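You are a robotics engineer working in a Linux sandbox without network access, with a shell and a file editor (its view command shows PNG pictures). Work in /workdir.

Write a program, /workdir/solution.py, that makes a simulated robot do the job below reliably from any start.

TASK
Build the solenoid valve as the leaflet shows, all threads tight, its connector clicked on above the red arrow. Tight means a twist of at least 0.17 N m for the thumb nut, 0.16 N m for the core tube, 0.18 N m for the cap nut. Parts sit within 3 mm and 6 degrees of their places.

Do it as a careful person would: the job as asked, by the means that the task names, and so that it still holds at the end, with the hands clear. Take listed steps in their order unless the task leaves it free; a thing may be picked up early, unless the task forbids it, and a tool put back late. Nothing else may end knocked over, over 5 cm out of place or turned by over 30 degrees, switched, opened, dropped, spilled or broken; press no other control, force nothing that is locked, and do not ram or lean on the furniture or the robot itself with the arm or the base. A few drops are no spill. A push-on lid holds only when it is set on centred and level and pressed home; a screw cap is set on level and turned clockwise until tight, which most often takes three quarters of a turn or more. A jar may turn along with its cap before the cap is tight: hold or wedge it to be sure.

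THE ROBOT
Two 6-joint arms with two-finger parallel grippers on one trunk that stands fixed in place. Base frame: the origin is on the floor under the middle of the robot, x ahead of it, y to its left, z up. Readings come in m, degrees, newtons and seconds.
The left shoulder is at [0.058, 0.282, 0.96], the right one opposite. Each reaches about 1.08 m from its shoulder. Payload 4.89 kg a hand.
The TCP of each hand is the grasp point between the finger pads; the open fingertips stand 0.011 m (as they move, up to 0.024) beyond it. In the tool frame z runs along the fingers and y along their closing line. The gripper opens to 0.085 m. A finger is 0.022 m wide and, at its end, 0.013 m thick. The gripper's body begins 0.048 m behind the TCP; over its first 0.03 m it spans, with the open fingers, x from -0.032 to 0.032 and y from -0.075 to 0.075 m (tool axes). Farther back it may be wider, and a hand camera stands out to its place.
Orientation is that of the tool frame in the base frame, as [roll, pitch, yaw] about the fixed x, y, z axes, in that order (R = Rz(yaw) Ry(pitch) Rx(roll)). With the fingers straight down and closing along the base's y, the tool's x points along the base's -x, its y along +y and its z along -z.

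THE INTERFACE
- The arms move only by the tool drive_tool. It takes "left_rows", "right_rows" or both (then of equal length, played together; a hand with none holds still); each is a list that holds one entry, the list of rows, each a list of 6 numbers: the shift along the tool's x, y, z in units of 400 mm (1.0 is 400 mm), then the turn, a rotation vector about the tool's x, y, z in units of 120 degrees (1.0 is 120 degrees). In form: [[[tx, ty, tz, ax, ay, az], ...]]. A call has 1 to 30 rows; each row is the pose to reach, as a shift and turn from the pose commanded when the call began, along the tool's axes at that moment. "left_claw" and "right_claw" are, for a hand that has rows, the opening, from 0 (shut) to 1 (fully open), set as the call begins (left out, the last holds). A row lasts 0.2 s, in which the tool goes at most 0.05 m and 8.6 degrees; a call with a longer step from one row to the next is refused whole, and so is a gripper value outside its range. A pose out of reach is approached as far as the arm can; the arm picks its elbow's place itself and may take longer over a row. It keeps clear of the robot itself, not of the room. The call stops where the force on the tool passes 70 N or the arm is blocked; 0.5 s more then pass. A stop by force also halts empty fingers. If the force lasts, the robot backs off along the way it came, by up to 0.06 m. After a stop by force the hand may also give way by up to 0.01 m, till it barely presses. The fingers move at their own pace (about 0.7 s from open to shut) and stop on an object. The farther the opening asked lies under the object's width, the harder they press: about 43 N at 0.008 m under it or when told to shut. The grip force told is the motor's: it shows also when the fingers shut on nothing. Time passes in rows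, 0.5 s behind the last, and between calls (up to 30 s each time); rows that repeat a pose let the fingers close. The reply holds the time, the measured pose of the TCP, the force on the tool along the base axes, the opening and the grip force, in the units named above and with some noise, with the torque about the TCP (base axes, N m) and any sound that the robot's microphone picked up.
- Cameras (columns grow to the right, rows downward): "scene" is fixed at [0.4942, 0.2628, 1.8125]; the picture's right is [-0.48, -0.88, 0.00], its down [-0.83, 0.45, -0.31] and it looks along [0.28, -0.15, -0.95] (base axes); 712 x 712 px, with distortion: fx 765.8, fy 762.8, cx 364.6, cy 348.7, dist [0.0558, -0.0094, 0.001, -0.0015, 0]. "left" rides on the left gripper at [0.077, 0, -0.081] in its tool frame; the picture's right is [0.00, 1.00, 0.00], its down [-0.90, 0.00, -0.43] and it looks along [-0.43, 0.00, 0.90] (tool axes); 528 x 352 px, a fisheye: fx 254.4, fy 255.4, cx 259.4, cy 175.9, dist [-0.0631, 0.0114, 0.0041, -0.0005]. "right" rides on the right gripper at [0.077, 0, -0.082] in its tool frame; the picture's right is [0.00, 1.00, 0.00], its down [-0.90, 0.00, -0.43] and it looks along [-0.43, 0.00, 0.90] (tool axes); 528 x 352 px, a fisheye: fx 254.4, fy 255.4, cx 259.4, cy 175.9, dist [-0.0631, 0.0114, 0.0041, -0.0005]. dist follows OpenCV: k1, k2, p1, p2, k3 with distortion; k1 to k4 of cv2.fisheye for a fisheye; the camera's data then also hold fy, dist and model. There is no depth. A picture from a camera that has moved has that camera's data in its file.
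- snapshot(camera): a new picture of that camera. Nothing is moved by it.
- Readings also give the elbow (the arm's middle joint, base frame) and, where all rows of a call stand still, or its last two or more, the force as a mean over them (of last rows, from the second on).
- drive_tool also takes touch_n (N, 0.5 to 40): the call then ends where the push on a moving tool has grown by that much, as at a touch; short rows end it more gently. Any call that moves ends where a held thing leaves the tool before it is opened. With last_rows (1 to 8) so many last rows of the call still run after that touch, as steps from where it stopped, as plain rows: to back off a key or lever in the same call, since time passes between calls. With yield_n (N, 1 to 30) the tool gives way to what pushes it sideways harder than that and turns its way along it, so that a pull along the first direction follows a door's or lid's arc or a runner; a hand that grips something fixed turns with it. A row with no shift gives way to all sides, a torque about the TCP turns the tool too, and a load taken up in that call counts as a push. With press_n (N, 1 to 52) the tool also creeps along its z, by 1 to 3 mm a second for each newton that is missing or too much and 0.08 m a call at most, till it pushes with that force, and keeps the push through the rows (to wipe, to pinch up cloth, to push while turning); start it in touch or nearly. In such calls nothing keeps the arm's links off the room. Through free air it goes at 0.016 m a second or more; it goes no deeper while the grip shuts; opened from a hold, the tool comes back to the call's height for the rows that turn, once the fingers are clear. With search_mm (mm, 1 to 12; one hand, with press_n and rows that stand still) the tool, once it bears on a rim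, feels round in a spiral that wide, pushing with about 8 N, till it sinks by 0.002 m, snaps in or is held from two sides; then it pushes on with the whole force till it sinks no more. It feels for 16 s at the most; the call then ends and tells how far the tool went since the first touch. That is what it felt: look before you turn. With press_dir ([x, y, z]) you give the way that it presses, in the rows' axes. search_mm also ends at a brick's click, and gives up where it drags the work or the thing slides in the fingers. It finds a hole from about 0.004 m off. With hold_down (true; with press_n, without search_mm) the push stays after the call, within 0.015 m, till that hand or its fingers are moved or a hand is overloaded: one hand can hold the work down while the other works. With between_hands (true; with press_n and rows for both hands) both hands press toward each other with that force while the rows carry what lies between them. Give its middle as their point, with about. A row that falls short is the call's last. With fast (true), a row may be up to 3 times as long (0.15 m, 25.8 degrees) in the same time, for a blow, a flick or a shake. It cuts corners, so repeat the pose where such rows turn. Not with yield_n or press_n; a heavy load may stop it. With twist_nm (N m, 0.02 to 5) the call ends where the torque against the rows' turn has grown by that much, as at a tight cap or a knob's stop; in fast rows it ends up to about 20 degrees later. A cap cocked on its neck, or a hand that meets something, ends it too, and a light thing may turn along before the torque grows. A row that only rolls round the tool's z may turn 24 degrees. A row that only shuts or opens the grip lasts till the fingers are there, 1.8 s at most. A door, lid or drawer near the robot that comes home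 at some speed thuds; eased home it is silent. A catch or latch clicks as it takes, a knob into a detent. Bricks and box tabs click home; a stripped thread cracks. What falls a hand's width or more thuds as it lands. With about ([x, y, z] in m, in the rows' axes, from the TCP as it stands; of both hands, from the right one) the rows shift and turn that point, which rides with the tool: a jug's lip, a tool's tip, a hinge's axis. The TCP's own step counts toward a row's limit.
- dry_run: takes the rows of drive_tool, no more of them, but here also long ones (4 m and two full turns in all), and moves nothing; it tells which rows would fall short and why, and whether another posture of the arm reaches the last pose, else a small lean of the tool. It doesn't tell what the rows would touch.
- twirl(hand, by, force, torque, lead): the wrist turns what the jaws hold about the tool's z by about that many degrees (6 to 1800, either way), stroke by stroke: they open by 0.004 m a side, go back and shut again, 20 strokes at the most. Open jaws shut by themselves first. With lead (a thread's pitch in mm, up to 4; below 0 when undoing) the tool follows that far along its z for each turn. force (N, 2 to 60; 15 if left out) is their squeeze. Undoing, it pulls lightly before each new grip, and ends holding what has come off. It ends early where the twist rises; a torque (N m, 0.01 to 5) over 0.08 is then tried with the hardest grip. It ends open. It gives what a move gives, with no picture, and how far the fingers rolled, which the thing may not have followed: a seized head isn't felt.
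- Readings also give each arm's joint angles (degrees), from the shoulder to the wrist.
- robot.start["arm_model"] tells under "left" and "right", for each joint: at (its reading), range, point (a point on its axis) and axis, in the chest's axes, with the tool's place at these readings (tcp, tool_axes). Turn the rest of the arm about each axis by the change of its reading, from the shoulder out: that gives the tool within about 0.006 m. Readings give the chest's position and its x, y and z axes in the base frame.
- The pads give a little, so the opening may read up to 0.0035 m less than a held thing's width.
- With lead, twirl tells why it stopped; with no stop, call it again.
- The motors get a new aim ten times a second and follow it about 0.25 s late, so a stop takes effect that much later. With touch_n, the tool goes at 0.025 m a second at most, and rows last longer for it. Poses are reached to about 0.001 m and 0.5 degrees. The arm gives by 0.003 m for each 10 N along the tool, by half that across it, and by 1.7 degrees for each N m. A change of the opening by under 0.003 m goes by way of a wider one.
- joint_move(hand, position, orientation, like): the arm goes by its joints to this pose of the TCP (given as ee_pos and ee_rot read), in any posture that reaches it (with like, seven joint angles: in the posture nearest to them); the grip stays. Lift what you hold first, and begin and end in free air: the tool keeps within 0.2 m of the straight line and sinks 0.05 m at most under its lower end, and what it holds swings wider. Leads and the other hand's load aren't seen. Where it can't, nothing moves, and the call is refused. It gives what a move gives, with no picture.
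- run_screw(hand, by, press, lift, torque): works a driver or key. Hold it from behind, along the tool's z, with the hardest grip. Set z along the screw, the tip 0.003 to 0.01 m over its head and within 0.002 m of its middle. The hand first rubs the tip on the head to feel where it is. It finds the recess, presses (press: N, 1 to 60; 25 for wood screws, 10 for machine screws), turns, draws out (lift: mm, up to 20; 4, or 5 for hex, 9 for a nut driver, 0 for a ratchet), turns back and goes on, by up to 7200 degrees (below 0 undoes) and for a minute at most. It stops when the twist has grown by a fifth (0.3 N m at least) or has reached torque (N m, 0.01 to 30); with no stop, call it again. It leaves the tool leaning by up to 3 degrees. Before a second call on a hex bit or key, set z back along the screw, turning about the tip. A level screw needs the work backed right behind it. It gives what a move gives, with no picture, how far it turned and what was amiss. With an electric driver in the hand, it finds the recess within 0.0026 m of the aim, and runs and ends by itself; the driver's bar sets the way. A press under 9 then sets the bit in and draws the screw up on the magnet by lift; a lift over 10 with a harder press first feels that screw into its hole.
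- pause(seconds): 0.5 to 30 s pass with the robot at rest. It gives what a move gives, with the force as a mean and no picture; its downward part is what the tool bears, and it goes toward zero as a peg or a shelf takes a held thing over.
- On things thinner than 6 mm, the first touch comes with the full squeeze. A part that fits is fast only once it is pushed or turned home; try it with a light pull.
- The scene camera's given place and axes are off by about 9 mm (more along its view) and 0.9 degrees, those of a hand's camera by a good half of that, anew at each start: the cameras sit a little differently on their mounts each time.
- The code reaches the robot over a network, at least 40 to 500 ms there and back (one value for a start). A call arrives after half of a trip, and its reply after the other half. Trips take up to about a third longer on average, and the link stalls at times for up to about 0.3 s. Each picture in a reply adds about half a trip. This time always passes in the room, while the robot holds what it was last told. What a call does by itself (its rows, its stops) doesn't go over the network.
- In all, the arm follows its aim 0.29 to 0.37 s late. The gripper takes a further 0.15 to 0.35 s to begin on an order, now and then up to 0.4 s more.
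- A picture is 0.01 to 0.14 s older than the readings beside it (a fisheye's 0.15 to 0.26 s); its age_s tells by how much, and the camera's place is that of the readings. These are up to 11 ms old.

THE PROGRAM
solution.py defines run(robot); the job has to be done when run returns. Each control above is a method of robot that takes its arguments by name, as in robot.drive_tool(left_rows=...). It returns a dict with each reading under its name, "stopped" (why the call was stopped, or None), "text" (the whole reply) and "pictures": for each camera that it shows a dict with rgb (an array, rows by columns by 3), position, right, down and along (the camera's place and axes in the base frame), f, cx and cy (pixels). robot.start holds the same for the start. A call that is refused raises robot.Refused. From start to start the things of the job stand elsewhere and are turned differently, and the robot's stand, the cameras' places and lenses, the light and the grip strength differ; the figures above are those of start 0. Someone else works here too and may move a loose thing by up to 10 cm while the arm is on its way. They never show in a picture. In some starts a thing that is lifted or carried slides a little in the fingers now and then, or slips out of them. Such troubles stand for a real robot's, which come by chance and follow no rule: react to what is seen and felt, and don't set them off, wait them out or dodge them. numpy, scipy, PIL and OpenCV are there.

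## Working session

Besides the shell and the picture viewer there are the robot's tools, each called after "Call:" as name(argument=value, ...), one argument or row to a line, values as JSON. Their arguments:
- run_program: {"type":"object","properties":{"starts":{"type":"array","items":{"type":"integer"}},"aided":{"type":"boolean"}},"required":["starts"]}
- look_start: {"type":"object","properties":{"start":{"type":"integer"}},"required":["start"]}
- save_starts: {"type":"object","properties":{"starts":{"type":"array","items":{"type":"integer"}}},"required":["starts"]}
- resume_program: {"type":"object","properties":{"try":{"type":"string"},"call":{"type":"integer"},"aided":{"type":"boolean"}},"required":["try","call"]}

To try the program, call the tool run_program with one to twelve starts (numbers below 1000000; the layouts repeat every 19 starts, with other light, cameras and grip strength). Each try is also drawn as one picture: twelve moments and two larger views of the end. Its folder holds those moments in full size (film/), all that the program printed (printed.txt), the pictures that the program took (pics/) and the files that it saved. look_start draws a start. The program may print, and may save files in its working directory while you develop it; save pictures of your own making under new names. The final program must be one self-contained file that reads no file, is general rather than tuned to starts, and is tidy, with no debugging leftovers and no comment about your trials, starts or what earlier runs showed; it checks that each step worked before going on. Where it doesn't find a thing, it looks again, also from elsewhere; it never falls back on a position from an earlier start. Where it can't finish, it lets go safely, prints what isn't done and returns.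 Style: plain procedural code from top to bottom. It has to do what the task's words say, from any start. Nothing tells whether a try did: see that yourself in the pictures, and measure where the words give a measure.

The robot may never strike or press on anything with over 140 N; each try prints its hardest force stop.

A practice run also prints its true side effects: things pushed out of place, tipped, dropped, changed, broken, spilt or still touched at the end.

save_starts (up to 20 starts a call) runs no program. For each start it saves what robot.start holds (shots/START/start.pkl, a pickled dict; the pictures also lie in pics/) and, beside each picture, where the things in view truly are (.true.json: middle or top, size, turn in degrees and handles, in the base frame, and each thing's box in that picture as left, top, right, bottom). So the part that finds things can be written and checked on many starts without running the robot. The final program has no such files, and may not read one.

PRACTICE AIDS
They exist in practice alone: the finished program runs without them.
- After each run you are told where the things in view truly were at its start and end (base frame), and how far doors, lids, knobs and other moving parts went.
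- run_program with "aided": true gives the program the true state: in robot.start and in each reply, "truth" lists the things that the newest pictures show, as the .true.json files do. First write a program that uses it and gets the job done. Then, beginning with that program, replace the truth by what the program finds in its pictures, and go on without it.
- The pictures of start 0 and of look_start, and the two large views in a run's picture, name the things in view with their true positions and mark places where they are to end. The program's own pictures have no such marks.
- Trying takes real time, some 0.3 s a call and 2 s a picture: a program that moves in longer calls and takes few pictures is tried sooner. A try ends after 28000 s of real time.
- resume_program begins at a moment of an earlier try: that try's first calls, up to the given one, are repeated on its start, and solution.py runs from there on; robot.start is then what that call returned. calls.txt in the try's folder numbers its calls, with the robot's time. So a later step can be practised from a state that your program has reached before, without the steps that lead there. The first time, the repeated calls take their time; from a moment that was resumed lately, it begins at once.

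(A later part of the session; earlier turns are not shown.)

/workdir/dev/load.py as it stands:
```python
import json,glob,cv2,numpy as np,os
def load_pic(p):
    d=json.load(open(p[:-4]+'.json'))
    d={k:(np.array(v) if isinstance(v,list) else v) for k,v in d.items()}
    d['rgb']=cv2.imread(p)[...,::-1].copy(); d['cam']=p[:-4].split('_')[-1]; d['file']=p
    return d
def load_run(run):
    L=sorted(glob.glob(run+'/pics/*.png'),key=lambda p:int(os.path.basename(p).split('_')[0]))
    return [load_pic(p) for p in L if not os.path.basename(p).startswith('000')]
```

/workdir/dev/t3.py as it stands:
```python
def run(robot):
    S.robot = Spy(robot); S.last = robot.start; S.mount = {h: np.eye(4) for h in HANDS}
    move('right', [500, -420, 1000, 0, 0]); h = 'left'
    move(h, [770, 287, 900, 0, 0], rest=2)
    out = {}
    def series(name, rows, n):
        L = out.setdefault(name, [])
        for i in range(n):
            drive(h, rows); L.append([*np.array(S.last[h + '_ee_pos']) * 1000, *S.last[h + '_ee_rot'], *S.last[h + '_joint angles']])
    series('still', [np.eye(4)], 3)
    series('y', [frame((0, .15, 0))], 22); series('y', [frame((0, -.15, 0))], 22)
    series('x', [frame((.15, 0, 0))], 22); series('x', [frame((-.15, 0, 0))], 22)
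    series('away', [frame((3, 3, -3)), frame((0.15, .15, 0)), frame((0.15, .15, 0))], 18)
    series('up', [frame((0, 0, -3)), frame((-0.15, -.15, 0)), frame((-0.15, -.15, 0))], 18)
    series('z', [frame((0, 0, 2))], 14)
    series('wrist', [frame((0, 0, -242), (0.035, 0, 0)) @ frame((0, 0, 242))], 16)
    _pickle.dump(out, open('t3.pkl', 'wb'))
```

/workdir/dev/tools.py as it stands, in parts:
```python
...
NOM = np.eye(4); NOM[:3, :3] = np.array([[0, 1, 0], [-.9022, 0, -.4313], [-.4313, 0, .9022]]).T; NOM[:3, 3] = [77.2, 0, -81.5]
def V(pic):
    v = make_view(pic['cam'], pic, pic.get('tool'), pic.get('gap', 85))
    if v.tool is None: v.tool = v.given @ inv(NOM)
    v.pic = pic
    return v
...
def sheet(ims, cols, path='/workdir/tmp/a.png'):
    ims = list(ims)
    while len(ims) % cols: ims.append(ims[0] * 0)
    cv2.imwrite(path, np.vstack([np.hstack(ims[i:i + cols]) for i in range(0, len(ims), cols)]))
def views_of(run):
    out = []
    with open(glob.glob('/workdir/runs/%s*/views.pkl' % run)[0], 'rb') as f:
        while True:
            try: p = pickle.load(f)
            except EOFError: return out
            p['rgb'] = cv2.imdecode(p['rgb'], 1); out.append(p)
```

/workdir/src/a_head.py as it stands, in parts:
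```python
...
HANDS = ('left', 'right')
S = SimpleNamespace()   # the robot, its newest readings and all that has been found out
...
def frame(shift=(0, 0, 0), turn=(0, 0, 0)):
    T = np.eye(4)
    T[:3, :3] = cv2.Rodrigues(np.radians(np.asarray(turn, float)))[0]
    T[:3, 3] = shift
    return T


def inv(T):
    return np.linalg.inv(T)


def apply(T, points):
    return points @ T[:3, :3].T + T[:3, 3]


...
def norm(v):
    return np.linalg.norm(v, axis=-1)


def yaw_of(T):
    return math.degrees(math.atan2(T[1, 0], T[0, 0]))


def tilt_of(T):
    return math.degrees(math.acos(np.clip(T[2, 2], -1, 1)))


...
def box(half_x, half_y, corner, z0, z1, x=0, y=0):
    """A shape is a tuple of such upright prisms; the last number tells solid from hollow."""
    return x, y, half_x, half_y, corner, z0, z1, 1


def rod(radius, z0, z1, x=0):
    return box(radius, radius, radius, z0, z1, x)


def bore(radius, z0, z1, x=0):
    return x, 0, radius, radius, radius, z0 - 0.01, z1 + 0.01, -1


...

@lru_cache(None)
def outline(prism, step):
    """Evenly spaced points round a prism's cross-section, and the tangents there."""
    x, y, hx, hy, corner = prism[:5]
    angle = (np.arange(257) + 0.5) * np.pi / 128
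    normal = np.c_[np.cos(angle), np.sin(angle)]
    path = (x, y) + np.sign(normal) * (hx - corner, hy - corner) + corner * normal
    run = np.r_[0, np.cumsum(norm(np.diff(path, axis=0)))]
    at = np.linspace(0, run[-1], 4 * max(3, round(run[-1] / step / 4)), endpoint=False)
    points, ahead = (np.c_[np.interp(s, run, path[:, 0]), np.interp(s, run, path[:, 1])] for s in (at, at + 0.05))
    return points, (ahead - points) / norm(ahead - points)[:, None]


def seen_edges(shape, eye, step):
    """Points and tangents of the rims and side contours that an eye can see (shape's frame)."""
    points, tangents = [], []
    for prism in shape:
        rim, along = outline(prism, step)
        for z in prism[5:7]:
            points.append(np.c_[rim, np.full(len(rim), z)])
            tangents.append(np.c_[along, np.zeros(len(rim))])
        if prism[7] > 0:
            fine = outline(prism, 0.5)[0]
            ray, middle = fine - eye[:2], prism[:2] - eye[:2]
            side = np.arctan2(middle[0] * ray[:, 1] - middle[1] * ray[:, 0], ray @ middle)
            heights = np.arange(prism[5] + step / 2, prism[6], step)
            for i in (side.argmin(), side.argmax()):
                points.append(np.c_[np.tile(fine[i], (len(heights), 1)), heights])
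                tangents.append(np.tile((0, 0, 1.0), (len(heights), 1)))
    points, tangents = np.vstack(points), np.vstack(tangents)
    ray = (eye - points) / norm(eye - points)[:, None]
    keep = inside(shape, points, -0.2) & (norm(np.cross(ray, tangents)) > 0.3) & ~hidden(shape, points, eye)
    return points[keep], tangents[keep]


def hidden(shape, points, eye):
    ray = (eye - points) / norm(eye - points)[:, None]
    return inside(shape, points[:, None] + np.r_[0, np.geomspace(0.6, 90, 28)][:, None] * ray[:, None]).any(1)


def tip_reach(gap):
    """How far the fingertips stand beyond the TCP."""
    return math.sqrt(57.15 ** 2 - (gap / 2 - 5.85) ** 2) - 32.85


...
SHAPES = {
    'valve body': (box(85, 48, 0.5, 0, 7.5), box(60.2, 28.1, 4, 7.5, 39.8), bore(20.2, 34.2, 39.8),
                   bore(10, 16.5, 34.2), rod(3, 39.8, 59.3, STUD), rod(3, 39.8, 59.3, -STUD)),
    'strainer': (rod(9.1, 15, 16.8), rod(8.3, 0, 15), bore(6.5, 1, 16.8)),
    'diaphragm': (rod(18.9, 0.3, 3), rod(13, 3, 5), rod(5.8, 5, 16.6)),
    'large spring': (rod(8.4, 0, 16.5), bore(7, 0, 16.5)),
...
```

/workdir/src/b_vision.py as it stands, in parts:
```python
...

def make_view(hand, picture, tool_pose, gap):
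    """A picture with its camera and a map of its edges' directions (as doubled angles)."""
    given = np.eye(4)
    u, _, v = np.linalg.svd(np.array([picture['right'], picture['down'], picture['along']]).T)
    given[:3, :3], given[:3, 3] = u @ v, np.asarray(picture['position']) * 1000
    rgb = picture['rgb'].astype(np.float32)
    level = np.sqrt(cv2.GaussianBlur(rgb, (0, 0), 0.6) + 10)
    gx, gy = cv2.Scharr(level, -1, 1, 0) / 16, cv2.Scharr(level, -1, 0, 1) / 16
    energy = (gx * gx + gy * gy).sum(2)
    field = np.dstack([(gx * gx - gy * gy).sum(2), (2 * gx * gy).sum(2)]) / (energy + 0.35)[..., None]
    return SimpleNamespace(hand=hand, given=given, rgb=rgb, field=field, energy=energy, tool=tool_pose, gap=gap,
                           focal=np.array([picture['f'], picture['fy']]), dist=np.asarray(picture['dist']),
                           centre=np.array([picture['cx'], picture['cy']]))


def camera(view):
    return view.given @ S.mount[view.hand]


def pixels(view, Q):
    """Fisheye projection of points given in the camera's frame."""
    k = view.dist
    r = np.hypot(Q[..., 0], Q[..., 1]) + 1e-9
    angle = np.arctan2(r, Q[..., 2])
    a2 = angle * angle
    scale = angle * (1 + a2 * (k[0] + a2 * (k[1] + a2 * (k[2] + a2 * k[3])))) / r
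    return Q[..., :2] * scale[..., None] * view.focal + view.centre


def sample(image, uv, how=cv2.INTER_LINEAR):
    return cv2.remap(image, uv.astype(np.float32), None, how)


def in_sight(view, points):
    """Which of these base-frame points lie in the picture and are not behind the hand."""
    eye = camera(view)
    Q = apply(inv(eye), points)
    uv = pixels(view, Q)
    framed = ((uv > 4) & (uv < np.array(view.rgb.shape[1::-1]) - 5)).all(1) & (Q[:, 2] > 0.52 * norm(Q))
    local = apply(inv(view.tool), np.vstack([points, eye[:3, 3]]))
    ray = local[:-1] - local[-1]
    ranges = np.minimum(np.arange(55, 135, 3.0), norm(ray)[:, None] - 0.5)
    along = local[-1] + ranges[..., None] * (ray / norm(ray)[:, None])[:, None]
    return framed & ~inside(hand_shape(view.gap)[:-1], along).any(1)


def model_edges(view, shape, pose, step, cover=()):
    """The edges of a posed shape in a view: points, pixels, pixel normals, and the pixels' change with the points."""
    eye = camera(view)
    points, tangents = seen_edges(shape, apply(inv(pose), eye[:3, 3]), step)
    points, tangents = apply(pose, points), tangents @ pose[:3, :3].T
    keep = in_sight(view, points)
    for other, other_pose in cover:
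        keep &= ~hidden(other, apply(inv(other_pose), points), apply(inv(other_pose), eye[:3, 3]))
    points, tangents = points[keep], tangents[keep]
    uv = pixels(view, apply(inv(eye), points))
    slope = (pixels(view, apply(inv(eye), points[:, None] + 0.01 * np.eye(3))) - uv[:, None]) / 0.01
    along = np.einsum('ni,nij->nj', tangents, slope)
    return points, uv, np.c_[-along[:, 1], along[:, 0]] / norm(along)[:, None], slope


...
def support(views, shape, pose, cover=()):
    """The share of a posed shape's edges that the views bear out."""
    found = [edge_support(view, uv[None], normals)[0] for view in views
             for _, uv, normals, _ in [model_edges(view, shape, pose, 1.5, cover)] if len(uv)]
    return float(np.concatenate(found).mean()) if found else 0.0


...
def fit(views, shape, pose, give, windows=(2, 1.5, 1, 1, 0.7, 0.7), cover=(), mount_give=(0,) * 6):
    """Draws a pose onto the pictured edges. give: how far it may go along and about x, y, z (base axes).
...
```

```bash
cd /workdir && cat >> dev/tools.py <<'E'
def truth_pose(t):
    a = t['yaw']; off = {'connector': 5.5, 'valve coil': 13.5}.get(t['name'], 0)
    return frame(np.r_[np.array(t['centre'][:2]) * 1000, 740], (0, 0, a)) @ frame((0, off, 0))
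E
cat > tmp/q.py <<'E'
import sys; sys.path.insert(0,'dev')
from tools import *
B=SHAPES['valve body']
for run in ('011_start4','011_start23'):
    vs=views_of(run); S.mount={}
    for h in HANDS:
        cal=[p for p in vs if p['cam']==h and p['n']<66 and p['tool'][2,3]<900]
        later=[p for p in vs if p['cam']==h and p['n']>66]
        views=[V(p) for p in cal]; t=[t for t in cal[0]['truth'] if t['name']=='valve body'][0]
        for mode,give in (('free',(9,9,3,0,0,3)),('z',(9,9,0,0,0,3)),('z,nolean',(9,9,0,0,0,3)),('tilt',(9,9,3,1,1,3))):
            S.mount[h]=later[0]['mount'].copy(); vv=views if mode!='z,nolean' else views[:3]+views[4:]
            pose=fit(vv,B,truth_pose(t),give,(3,2,2,1.5,1,1,1,.7,.7,.7),mount_give=(5,5,5,.5,.5,.5))
            per=np.array([ (lambda q:np.r_[q[:2,3]-pose[:2,3],yaw_of(q)-yaw_of(pose)])(fit([v],B,pose,(2,2,0,0,0,2),(1,.7,.7))) for v in vv])
            res=[];dis=[]
            picks={}
            for p in later:
                if p['tag'].startswith('pick'): picks.setdefault((p['tag'],p['n']//30 if 0 else round(p['tool'][0,3]/20)),[]).append(p)
            for (tag,_),ps in picks.items():
                name=tag[5:].rsplit(' ',1)[0]
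                if len(ps)!=2 or 'spring' in name or name=='strainer': continue
                t2=min([t for t in ps[0]['truth'] if t['name']==name],key=lambda t:norm(np.array(t['centre'])*1000-ps[0]['tool'][:3,3]))
                tp=truth_pose(t2); tp[2,3]=pose[2,3]; w=[V(p) for p in ps]
                q=fit(w,SHAPES[name],tp,(5,5,0,0,0,3)); res.append(q[:2,3]-tp[:2,3])
                dis.append(norm(fit(w[:1],SHAPES[name],q,(5,5,0,0,0,3))[:2,3]-fit(w[1:],SHAPES[name],q,(5,5,0,0,0,3))[:2,3]))
            print(run,h,'%-8s'%mode,pose[:3,3],'%.2f tilt %.2f'%(yaw_of(pose),tilt_of(pose)),S.mount[h][:3,3],'sup %.3f'%support(vv,B,pose),'perview',per.std(0),'parts',np.mean(res,0),np.std(res,0),'dis %.2f'%np.mean(dis))
E
python3 tmp/q.py
```

```text
011_start4 left free     [767.8   79.52 738.61] 84.59 tilt 0.00 [-2.44 -2.77  4.57] sup 0.752 perview [0.13 0.26 0.09] parts [0.22 0.23] [0.33 0.41] dis 0.39
011_start4 left z        [767.78  79.51 740.  ] 84.58 tilt 0.00 [-2.43 -1.83  3.34] sup 0.745 perview [0.28 0.27 0.1 ] parts [0.26 0.22] [0.36 0.43] dis 0.50
011_start4 left z,nolean [767.79  79.54 740.  ] 84.59 tilt 0.00 [-2.4  -2.03  3.34] sup 0.762 perview [0.14 0.28 0.1 ] parts [0.23 0.22] [0.34 0.41] dis 0.40
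011_start4 left tilt     [767.88  79.51 738.74] 84.58 tilt 0.20 [-2.42 -2.8   4.46] sup 0.753 perview [0.13 0.26 0.09] parts [0.22 0.23] [0.33 0.41] dis 0.37
011_start4 right free     [766.88  79.2  739.49] 84.64 tilt 0.00 [ 2.94  4.6  -8.84] sup 0.725 perview [0.21 0.3  0.14] parts [-0.47 -0.19] [0.26 0.38] dis 0.45
011_start4 right z        [766.87  79.19 740.  ] 84.64 tilt 0.00 [ 2.92  4.92 -9.29] sup 0.723 perview [0.23 0.3  0.14] parts [-0.45 -0.18] [0.26 0.38] dis 0.46
011_start4 right z,nolean [766.88  79.22 740.  ] 84.64 tilt 0.00 [ 2.92  4.85 -9.31] sup 0.729 perview [0.22 0.32 0.15] parts [-0.46 -0.19] [0.26 0.38] dis 0.47
011_start4 right tilt     [766.94  79.23 739.54] 84.64 tilt 0.17 [ 2.89  4.5  -8.93] sup 0.725 perview [0.21 0.3  0.14] parts [-0.47 -0.19] [0.26 0.38] dis 0.45
011_start23 left free     [766.71  78.83 739.27] 84.60 tilt 0.00 [2.09 2.56 1.07] sup 0.730 perview [0.17 0.35 0.1 ] parts [-0.51 -0.63] [0.4  0.31] dis 0.46
011_start23 left z        [766.7   78.83 740.  ] 84.60 tilt 0.00 [2.05 3.1  0.43] sup 0.726 perview [0.23 0.35 0.11] parts [-0.48 -0.62] [0.41 0.32] dis 0.53
011_start23 left z,nolean [766.71  78.86 740.  ] 84.60 tilt 0.00 [2.1  2.98 0.42] sup 0.738 perview [0.18 0.37 0.1 ] parts [-0.5  -0.63] [0.4  0.31] dis 0.49
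011_start23 left tilt     [766.77  78.82 739.34] 84.58 tilt 0.15 [2.09 2.48 0.99] sup 0.730 perview [0.16 0.35 0.09] parts [-0.52 -0.63] [0.4 0.3] dis 0.45
011_start23 right free     [766.76  79.78 740.17] 84.42 tilt 0.00 [0.79 2.34 0.72] sup 0.728 perview [0.19 0.22 0.08] parts [-0.43  0.54] [0.35 0.34] dis 0.59
011_start23 right z        [766.76  79.78 740.  ] 84.42 tilt 0.00 [0.78 2.24 0.87] sup 0.728 perview [0.19 0.23 0.08] parts [-0.43  0.54] [0.36 0.34] dis 0.57
011_start23 right z,nolean [766.76  79.8  740.  ] 84.42 tilt 0.00 [0.77 2.27 0.89] sup 0.735 perview [0.2  0.23 0.08] parts [-0.43  0.53] [0.35 0.34] dis 0.59
011_start23 right tilt     [766.8   79.78 740.21] 84.41 tilt 0.10 [0.79 2.3  0.67] sup 0.727 perview [0.19 0.23 0.08] parts [-0.43  0.54] [0.36 0.34] dis 0.58
```

```bash
cd /workdir && cat > tmp/q.py <<'E'
import sys; sys.path.insert(0,'dev')
from tools import *
ims=[]
for run in ('011_start4','011_start23'):
    vs=[p for p in views_of(run) if p['tag'].startswith('survey') and p['n']<28]
    ims+=[p['rgb'][...,::-1] for p in (vs[1],vs[3],vs[10])]
sheet(ims,3)
E
python3 tmp/q.py
```

```text
(no output)
```

View /workdir/tmp/a.png

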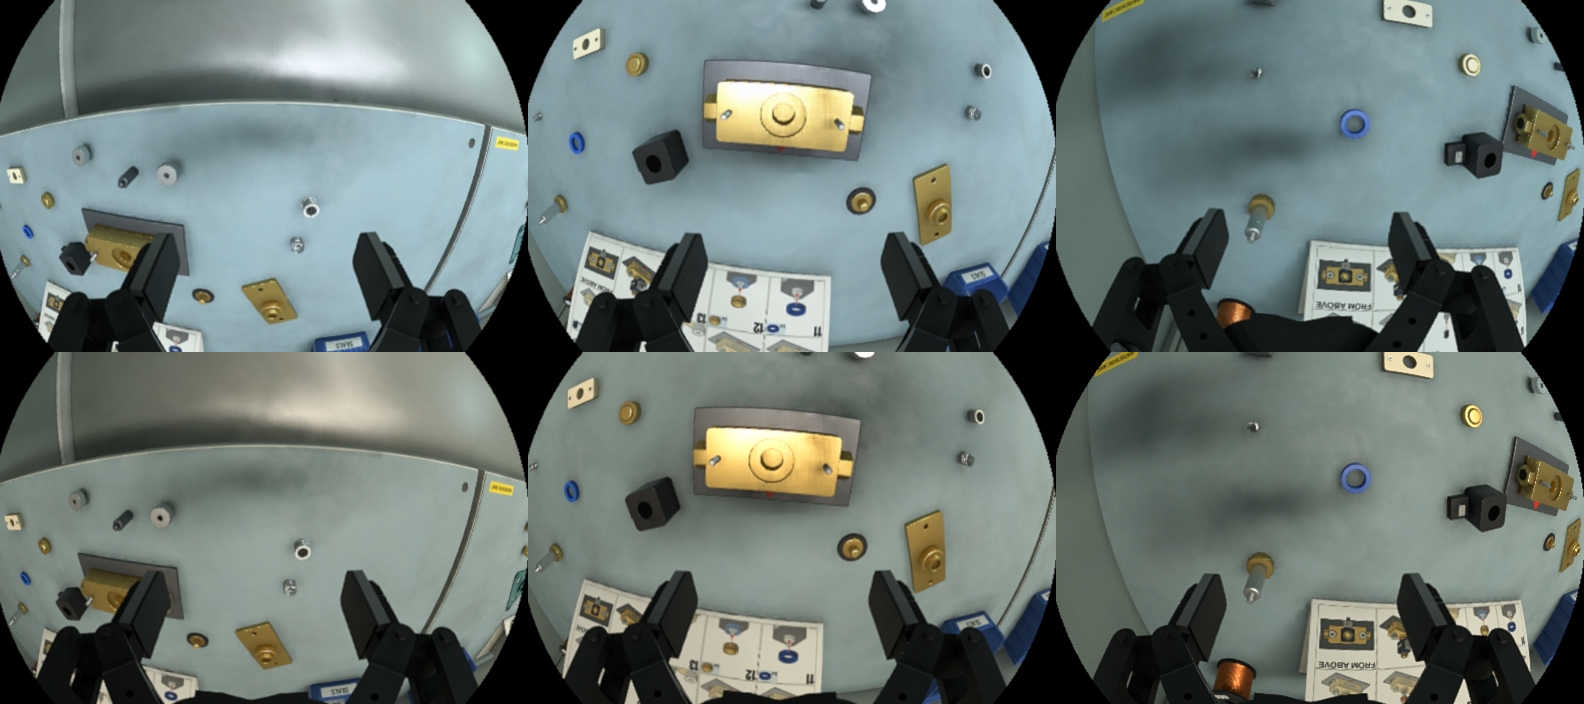

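```bash
cd /workdir && python3 - <<'E'
s=open('src/a_head.py').read()
a=s.index('def tip_reach'); 
s=s[:a]+'''@lru_cache(None)
def cloud(shape, step):
    """Points all over the outside of a shape."""
    points = []
    for prism in (p for p in shape if p[7] > 0):
        rim = outline(prism, step)[0]
        for z in np.linspace(prism[5], prism[6], math.ceil((prism[6] - prism[5]) / step) + 1):
            points.append(np.c_[rim, np.full(len(rim), z)])
        for share in np.arange(0, 1, step / max(prism[2:4])):
            ring = prism[:2] + share * (outline(prism, step / max(share, 0.01))[0] - prism[:2])
            points += [np.c_[ring, np.full(len(ring), z)] for z in prism[5:7]]
    return np.vstack(points)


def tip_reach(gap):
    """How far the fingertips stand beyond the TCP."""
    return math.sqrt(57.15 ** 2 - (gap / 2 - 5.85) ** 2) - 32.85


def hand_shape(gap):
    """Fingers, knuckles, links, palm, wrist and camera in the tool frame."""
    half, tip = round(gap) / 2, tip_reach(round(gap))
    jaws = [prism for side in (-1, 1) for prism in (box(11.5, 7, 1, tip - 40, tip, 0, side * (half + 6.5)),
                                                    box(14, 10, 1, tip - 45, tip - 24, 0, side * (half + 16)),
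                                                    box(20, 17, 1, -70, tip - 38, 0, side * (half + 16)))]
    return (*jaws, box(38, 64 + half / 4, 20, -130, -48), rod(46, -300, -130), box(35, 24, 5, -125, -60, 67))


# ---------------------------------------------------------------- the parts

STUD = 48.4     # the studs' distance from the valve's axis
PLUG = 36.4     # the plug's distance from the coil's axis, on the side of the red arrow (-y)

SHAPES = {
    'valve body': (box(85, 48, 0.5, 0, 7.5), box(60.2, 28.1, 4, 7.5, 39.8), bore(20.2, 34.2, 39.8),
                   bore(10, 16.5, 34.2), rod(3, 39.8, 59.3, STUD), rod(3, 39.8, 59.3, -STUD)),
    'strainer': (rod(8.3, 0, 15), rod(9.1, 15, 16.8), bore(6.5, 1, 16.8)),
    'diaphragm': (rod(18.9, 0.3, 3), rod(13, 3, 5), rod(5.8, 5, 16.6)),
    'large spring': (rod(8.4, 0, 16.5), bore(7, 0, 16.5)),
    'bonnet': (box(60.1, 28, 4, 0, 7.5), rod(17.6, 7.5, 21.2), rod(10.5, 21.2, 29.5), bore(8, 22, 29.5),
               bore(3.75, 0, 7.5, STUD), bore(3.75, 0, 7.5, -STUD)),
    'thumb nut': (rod(12.1, 10.1, 22), rod(6.4, 0, 10.1), bore(3.4, 0, 22)),
    'plunger': (rod(6.8, 0, 31.8), rod(3.4, 31.8, 38.5)),
    'small spring': (rod(5.9, 0, 14.5), bore(4.7, 0, 14.5)),
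    'core tube': (rod(9.4, 12.1, 60.7), rod(16.5, 0, 12.1), rod(3.3, 60.7, 73.7)),
    'coil': (box(22, 22, 6, 0, 41.9), box(13.7, 13.4, 1, 0, 11.4, 0, -35.4),
             box(7, 4.7, 1, 11.4, 18.8, 0, -PLUG), bore(10.2, 0, 41.9)),
    'coil ring': (rod(16, 0, 8.4), bore(10.5, 0, 8.4)),
    'cap nut': (rod(13.6, 0, 11.4), rod(9, 11.4, 14.8), bore(3.4, 0, 10)),
    'connector': (box(12.7, 10.85, 1.5, 0, 29.7), box(5.3, 5.5, 1, 14.5, 21.5, 0, -16.3), rod(3.7, 29.7, 29.9)),
    'holder': (box(28.1, 14, 3, 0, 11.6), bore(7.9, 0, 11.6)),
}
'''
open('src/a_head.py','w').write(s)
s=open('src/b_vision.py').read()
a=s.index('def make_view'); b=s.index('def camera(')
s=s[:a]+'''def make_view(hand, picture, tool_pose, gap):
    """A picture with its camera, a map of its edges' directions (as doubled angles), and where it shows bare mat."""
    given = np.eye(4)
    u, _, v = np.linalg.svd(np.array([picture['right'], picture['down'], picture['along']]).T)
    given[:3, :3], given[:3, 3] = u @ v, np.asarray(picture['position']) * 1000
    rgb = picture['rgb'].astype(np.float32)
    level = np.sqrt(cv2.GaussianBlur(rgb, (0, 0), 0.6) + 10)
    gx, gy = cv2.Scharr(level, -1, 1, 0) / 16, cv2.Scharr(level, -1, 0, 1) / 16
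    energy = (gx * gx + gy * gy).sum(2)
    field = np.dstack([(gx * gx - gy * gy).sum(2), (2 * gx * gy).sum(2)]) / (energy + 0.35)[..., None]
    view = SimpleNamespace(hand=hand, given=given, rgb=rgb, field=field, tool=tool_pose, gap=gap,
                           focal=np.array([picture['f'], picture['fy']]), dist=np.asarray(picture['dist']),
                           centre=np.array([picture['cx'], picture['cy']]))
    view.fingers = grown(silhouette(view, hand_shape(gap)[:-2], tool_pose), 3)
    view.mat = bare_mat(view, energy)
    return view


def grown(image, radius):
    return cv2.dilate(image, cv2.getStructuringElement(cv2.MORPH_ELLIPSE, (2 * radius + 1,) * 2))


def tint(rgb):
    """How red and how blue a colour is, whatever its brightness."""
    level = np.log(rgb + 12)
    return level[..., ::2] - level[..., 1:2]


def bare_mat(view, energy):
    """The wide, smooth stretches of the picture that have the mat's colour."""
    rough = cv2.GaussianBlur(energy, (0, 0), 0.8)
    colour = cv2.GaussianBlur(view.rgb, (0, 0), 1.2)
    tints = tint(colour)
    likely = (view.fingers == 0) & (colour[..., 1] > 40) & (tints[..., 0] < 0)
    plain = (rough < 0.06 + 3 * np.median(rough[likely])) & (colour[..., 1] > 25)
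    plain &= norm(tints - np.median(tints[likely & plain], 0)) < 0.13
    _, patches, stats, _ = cv2.connectedComponentsWithStats(1 - grown(np.uint8(~plain), 1), connectivity=4)
    return grown(np.uint8((stats[patches, 4] > 2500) & (patches > 0)), 2)


def silhouette(view, shape, pose):
    mask = np.zeros(view.rgb.shape[:2], np.uint8)
    to_camera = inv(camera(view)) @ pose
    for prism in (p for p in shape if p[7] > 0):
        rim = outline(prism, 3)[0]
        ends = np.vstack([np.c_[rim, np.full(len(rim), z)] for z in prism[5:7]])
        corners = np.int32(pixels(view, apply(to_camera, ends)) * 16)
        cv2.fillConvexPoly(mask, cv2.convexHull(corners), 1, shift=4)
    return mask


'''+s[b:]
a=s.index('def in_sight'); b=s.index('def model_edges')
s=s[:a]+'''def in_sight(view, points):
    """The pixels of base-frame points, and which of them lie in the picture and not behind the fingers."""
    Q = apply(inv(camera(view)), points)
    uv = pixels(view, Q)
    framed = ((uv > 4) & (uv < np.array(view.rgb.shape[1::-1]) - 5)).all(-1) & (Q[..., 2] > 0.52 * norm(Q))
    column, row = np.moveaxis(np.int32(uv + 0.5) * framed[..., None], -1, 0)
    local = apply(inv(view.tool), points)
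    between = (abs(local[..., 1]) < view.gap / 2 - 1) & (norm(local) < 60)
    return uv, framed & (between | (view.fingers[row, column] == 0))


'''+s[b:]
s=s.replace("""    keep = in_sight(view, points)
""","""    uv, keep = in_sight(view, points)
""").replace("""    points, tangents = points[keep], tangents[keep]
    uv = pixels(view, apply(inv(eye), points))
""","""    points, tangents, uv = points[keep], tangents[keep], uv[keep]
""")
open('src/b_vision.py','w').write(s)
s=open('dev/tools.py').read()
s=s.replace("""    v = make_view(pic['cam'], pic, pic.get('tool'), pic.get('gap', 85))
    if v.tool is None: v.tool = v.given @ inv(NOM)
""","""    tool = pic.get('tool')
    if tool is None:
        G = np.eye(4); G[:3, :3] = np.array([pic['right'], pic['down'], pic['along']]).T; G[:3, 3] = np.array(pic['position']) * 1000; tool = G @ inv(NOM)
    v = make_view(pic['cam'], pic, tool, pic.get('gap', 85))
""").replace("def V(pic):","S.mount = {h: np.eye(4) for h in HANDS}\ndef V(pic):")
s=s.replace("def truth_pose(t):","def nm(t): return t['name'].replace('valve bonnet', 'bonnet').replace('valve coil', 'coil')\ndef truth_pose(t):")
open('dev/tools.py','w').write(s)
E
cat > tmp/q.py <<'E'
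import sys; sys.path.insert(0,'dev')
from tools import *
ims=[]
def show(v):
    im=v.rgb.astype(np.uint8)[...,::-1].copy(); im[v.mat>0]=im[v.mat>0]*[.6,1,.6]; im[v.fingers>0]=im[v.fingers>0]//2+[0,0,90]; ims.append(im)
for run in ('011_start4','011_start23'):
    vs=views_of(run); 
    for h in HANDS: S.mount[h]=[p for p in vs if p['cam']==h][-1]['mount']
    for i in (3,10): show(V(vs[i]))
    if run=='011_start4': show(V([p for p in vs if p['tag'].startswith('pick plunger')][1])); show(V([p for p in vs if p['tag'].startswith('pick small')][1]))
S.mount={h:np.eye(4) for h in HANDS}
for k in (0,2,6,8,13,15):
    p=pickle.load(open('shots/%d/start.pkl'%k,'rb'))['pictures']['right']; p['cam']='right'; show(V(p))
sheet(ims,3)
E
python3 tmp/q.py
```

```text
(no output)
```

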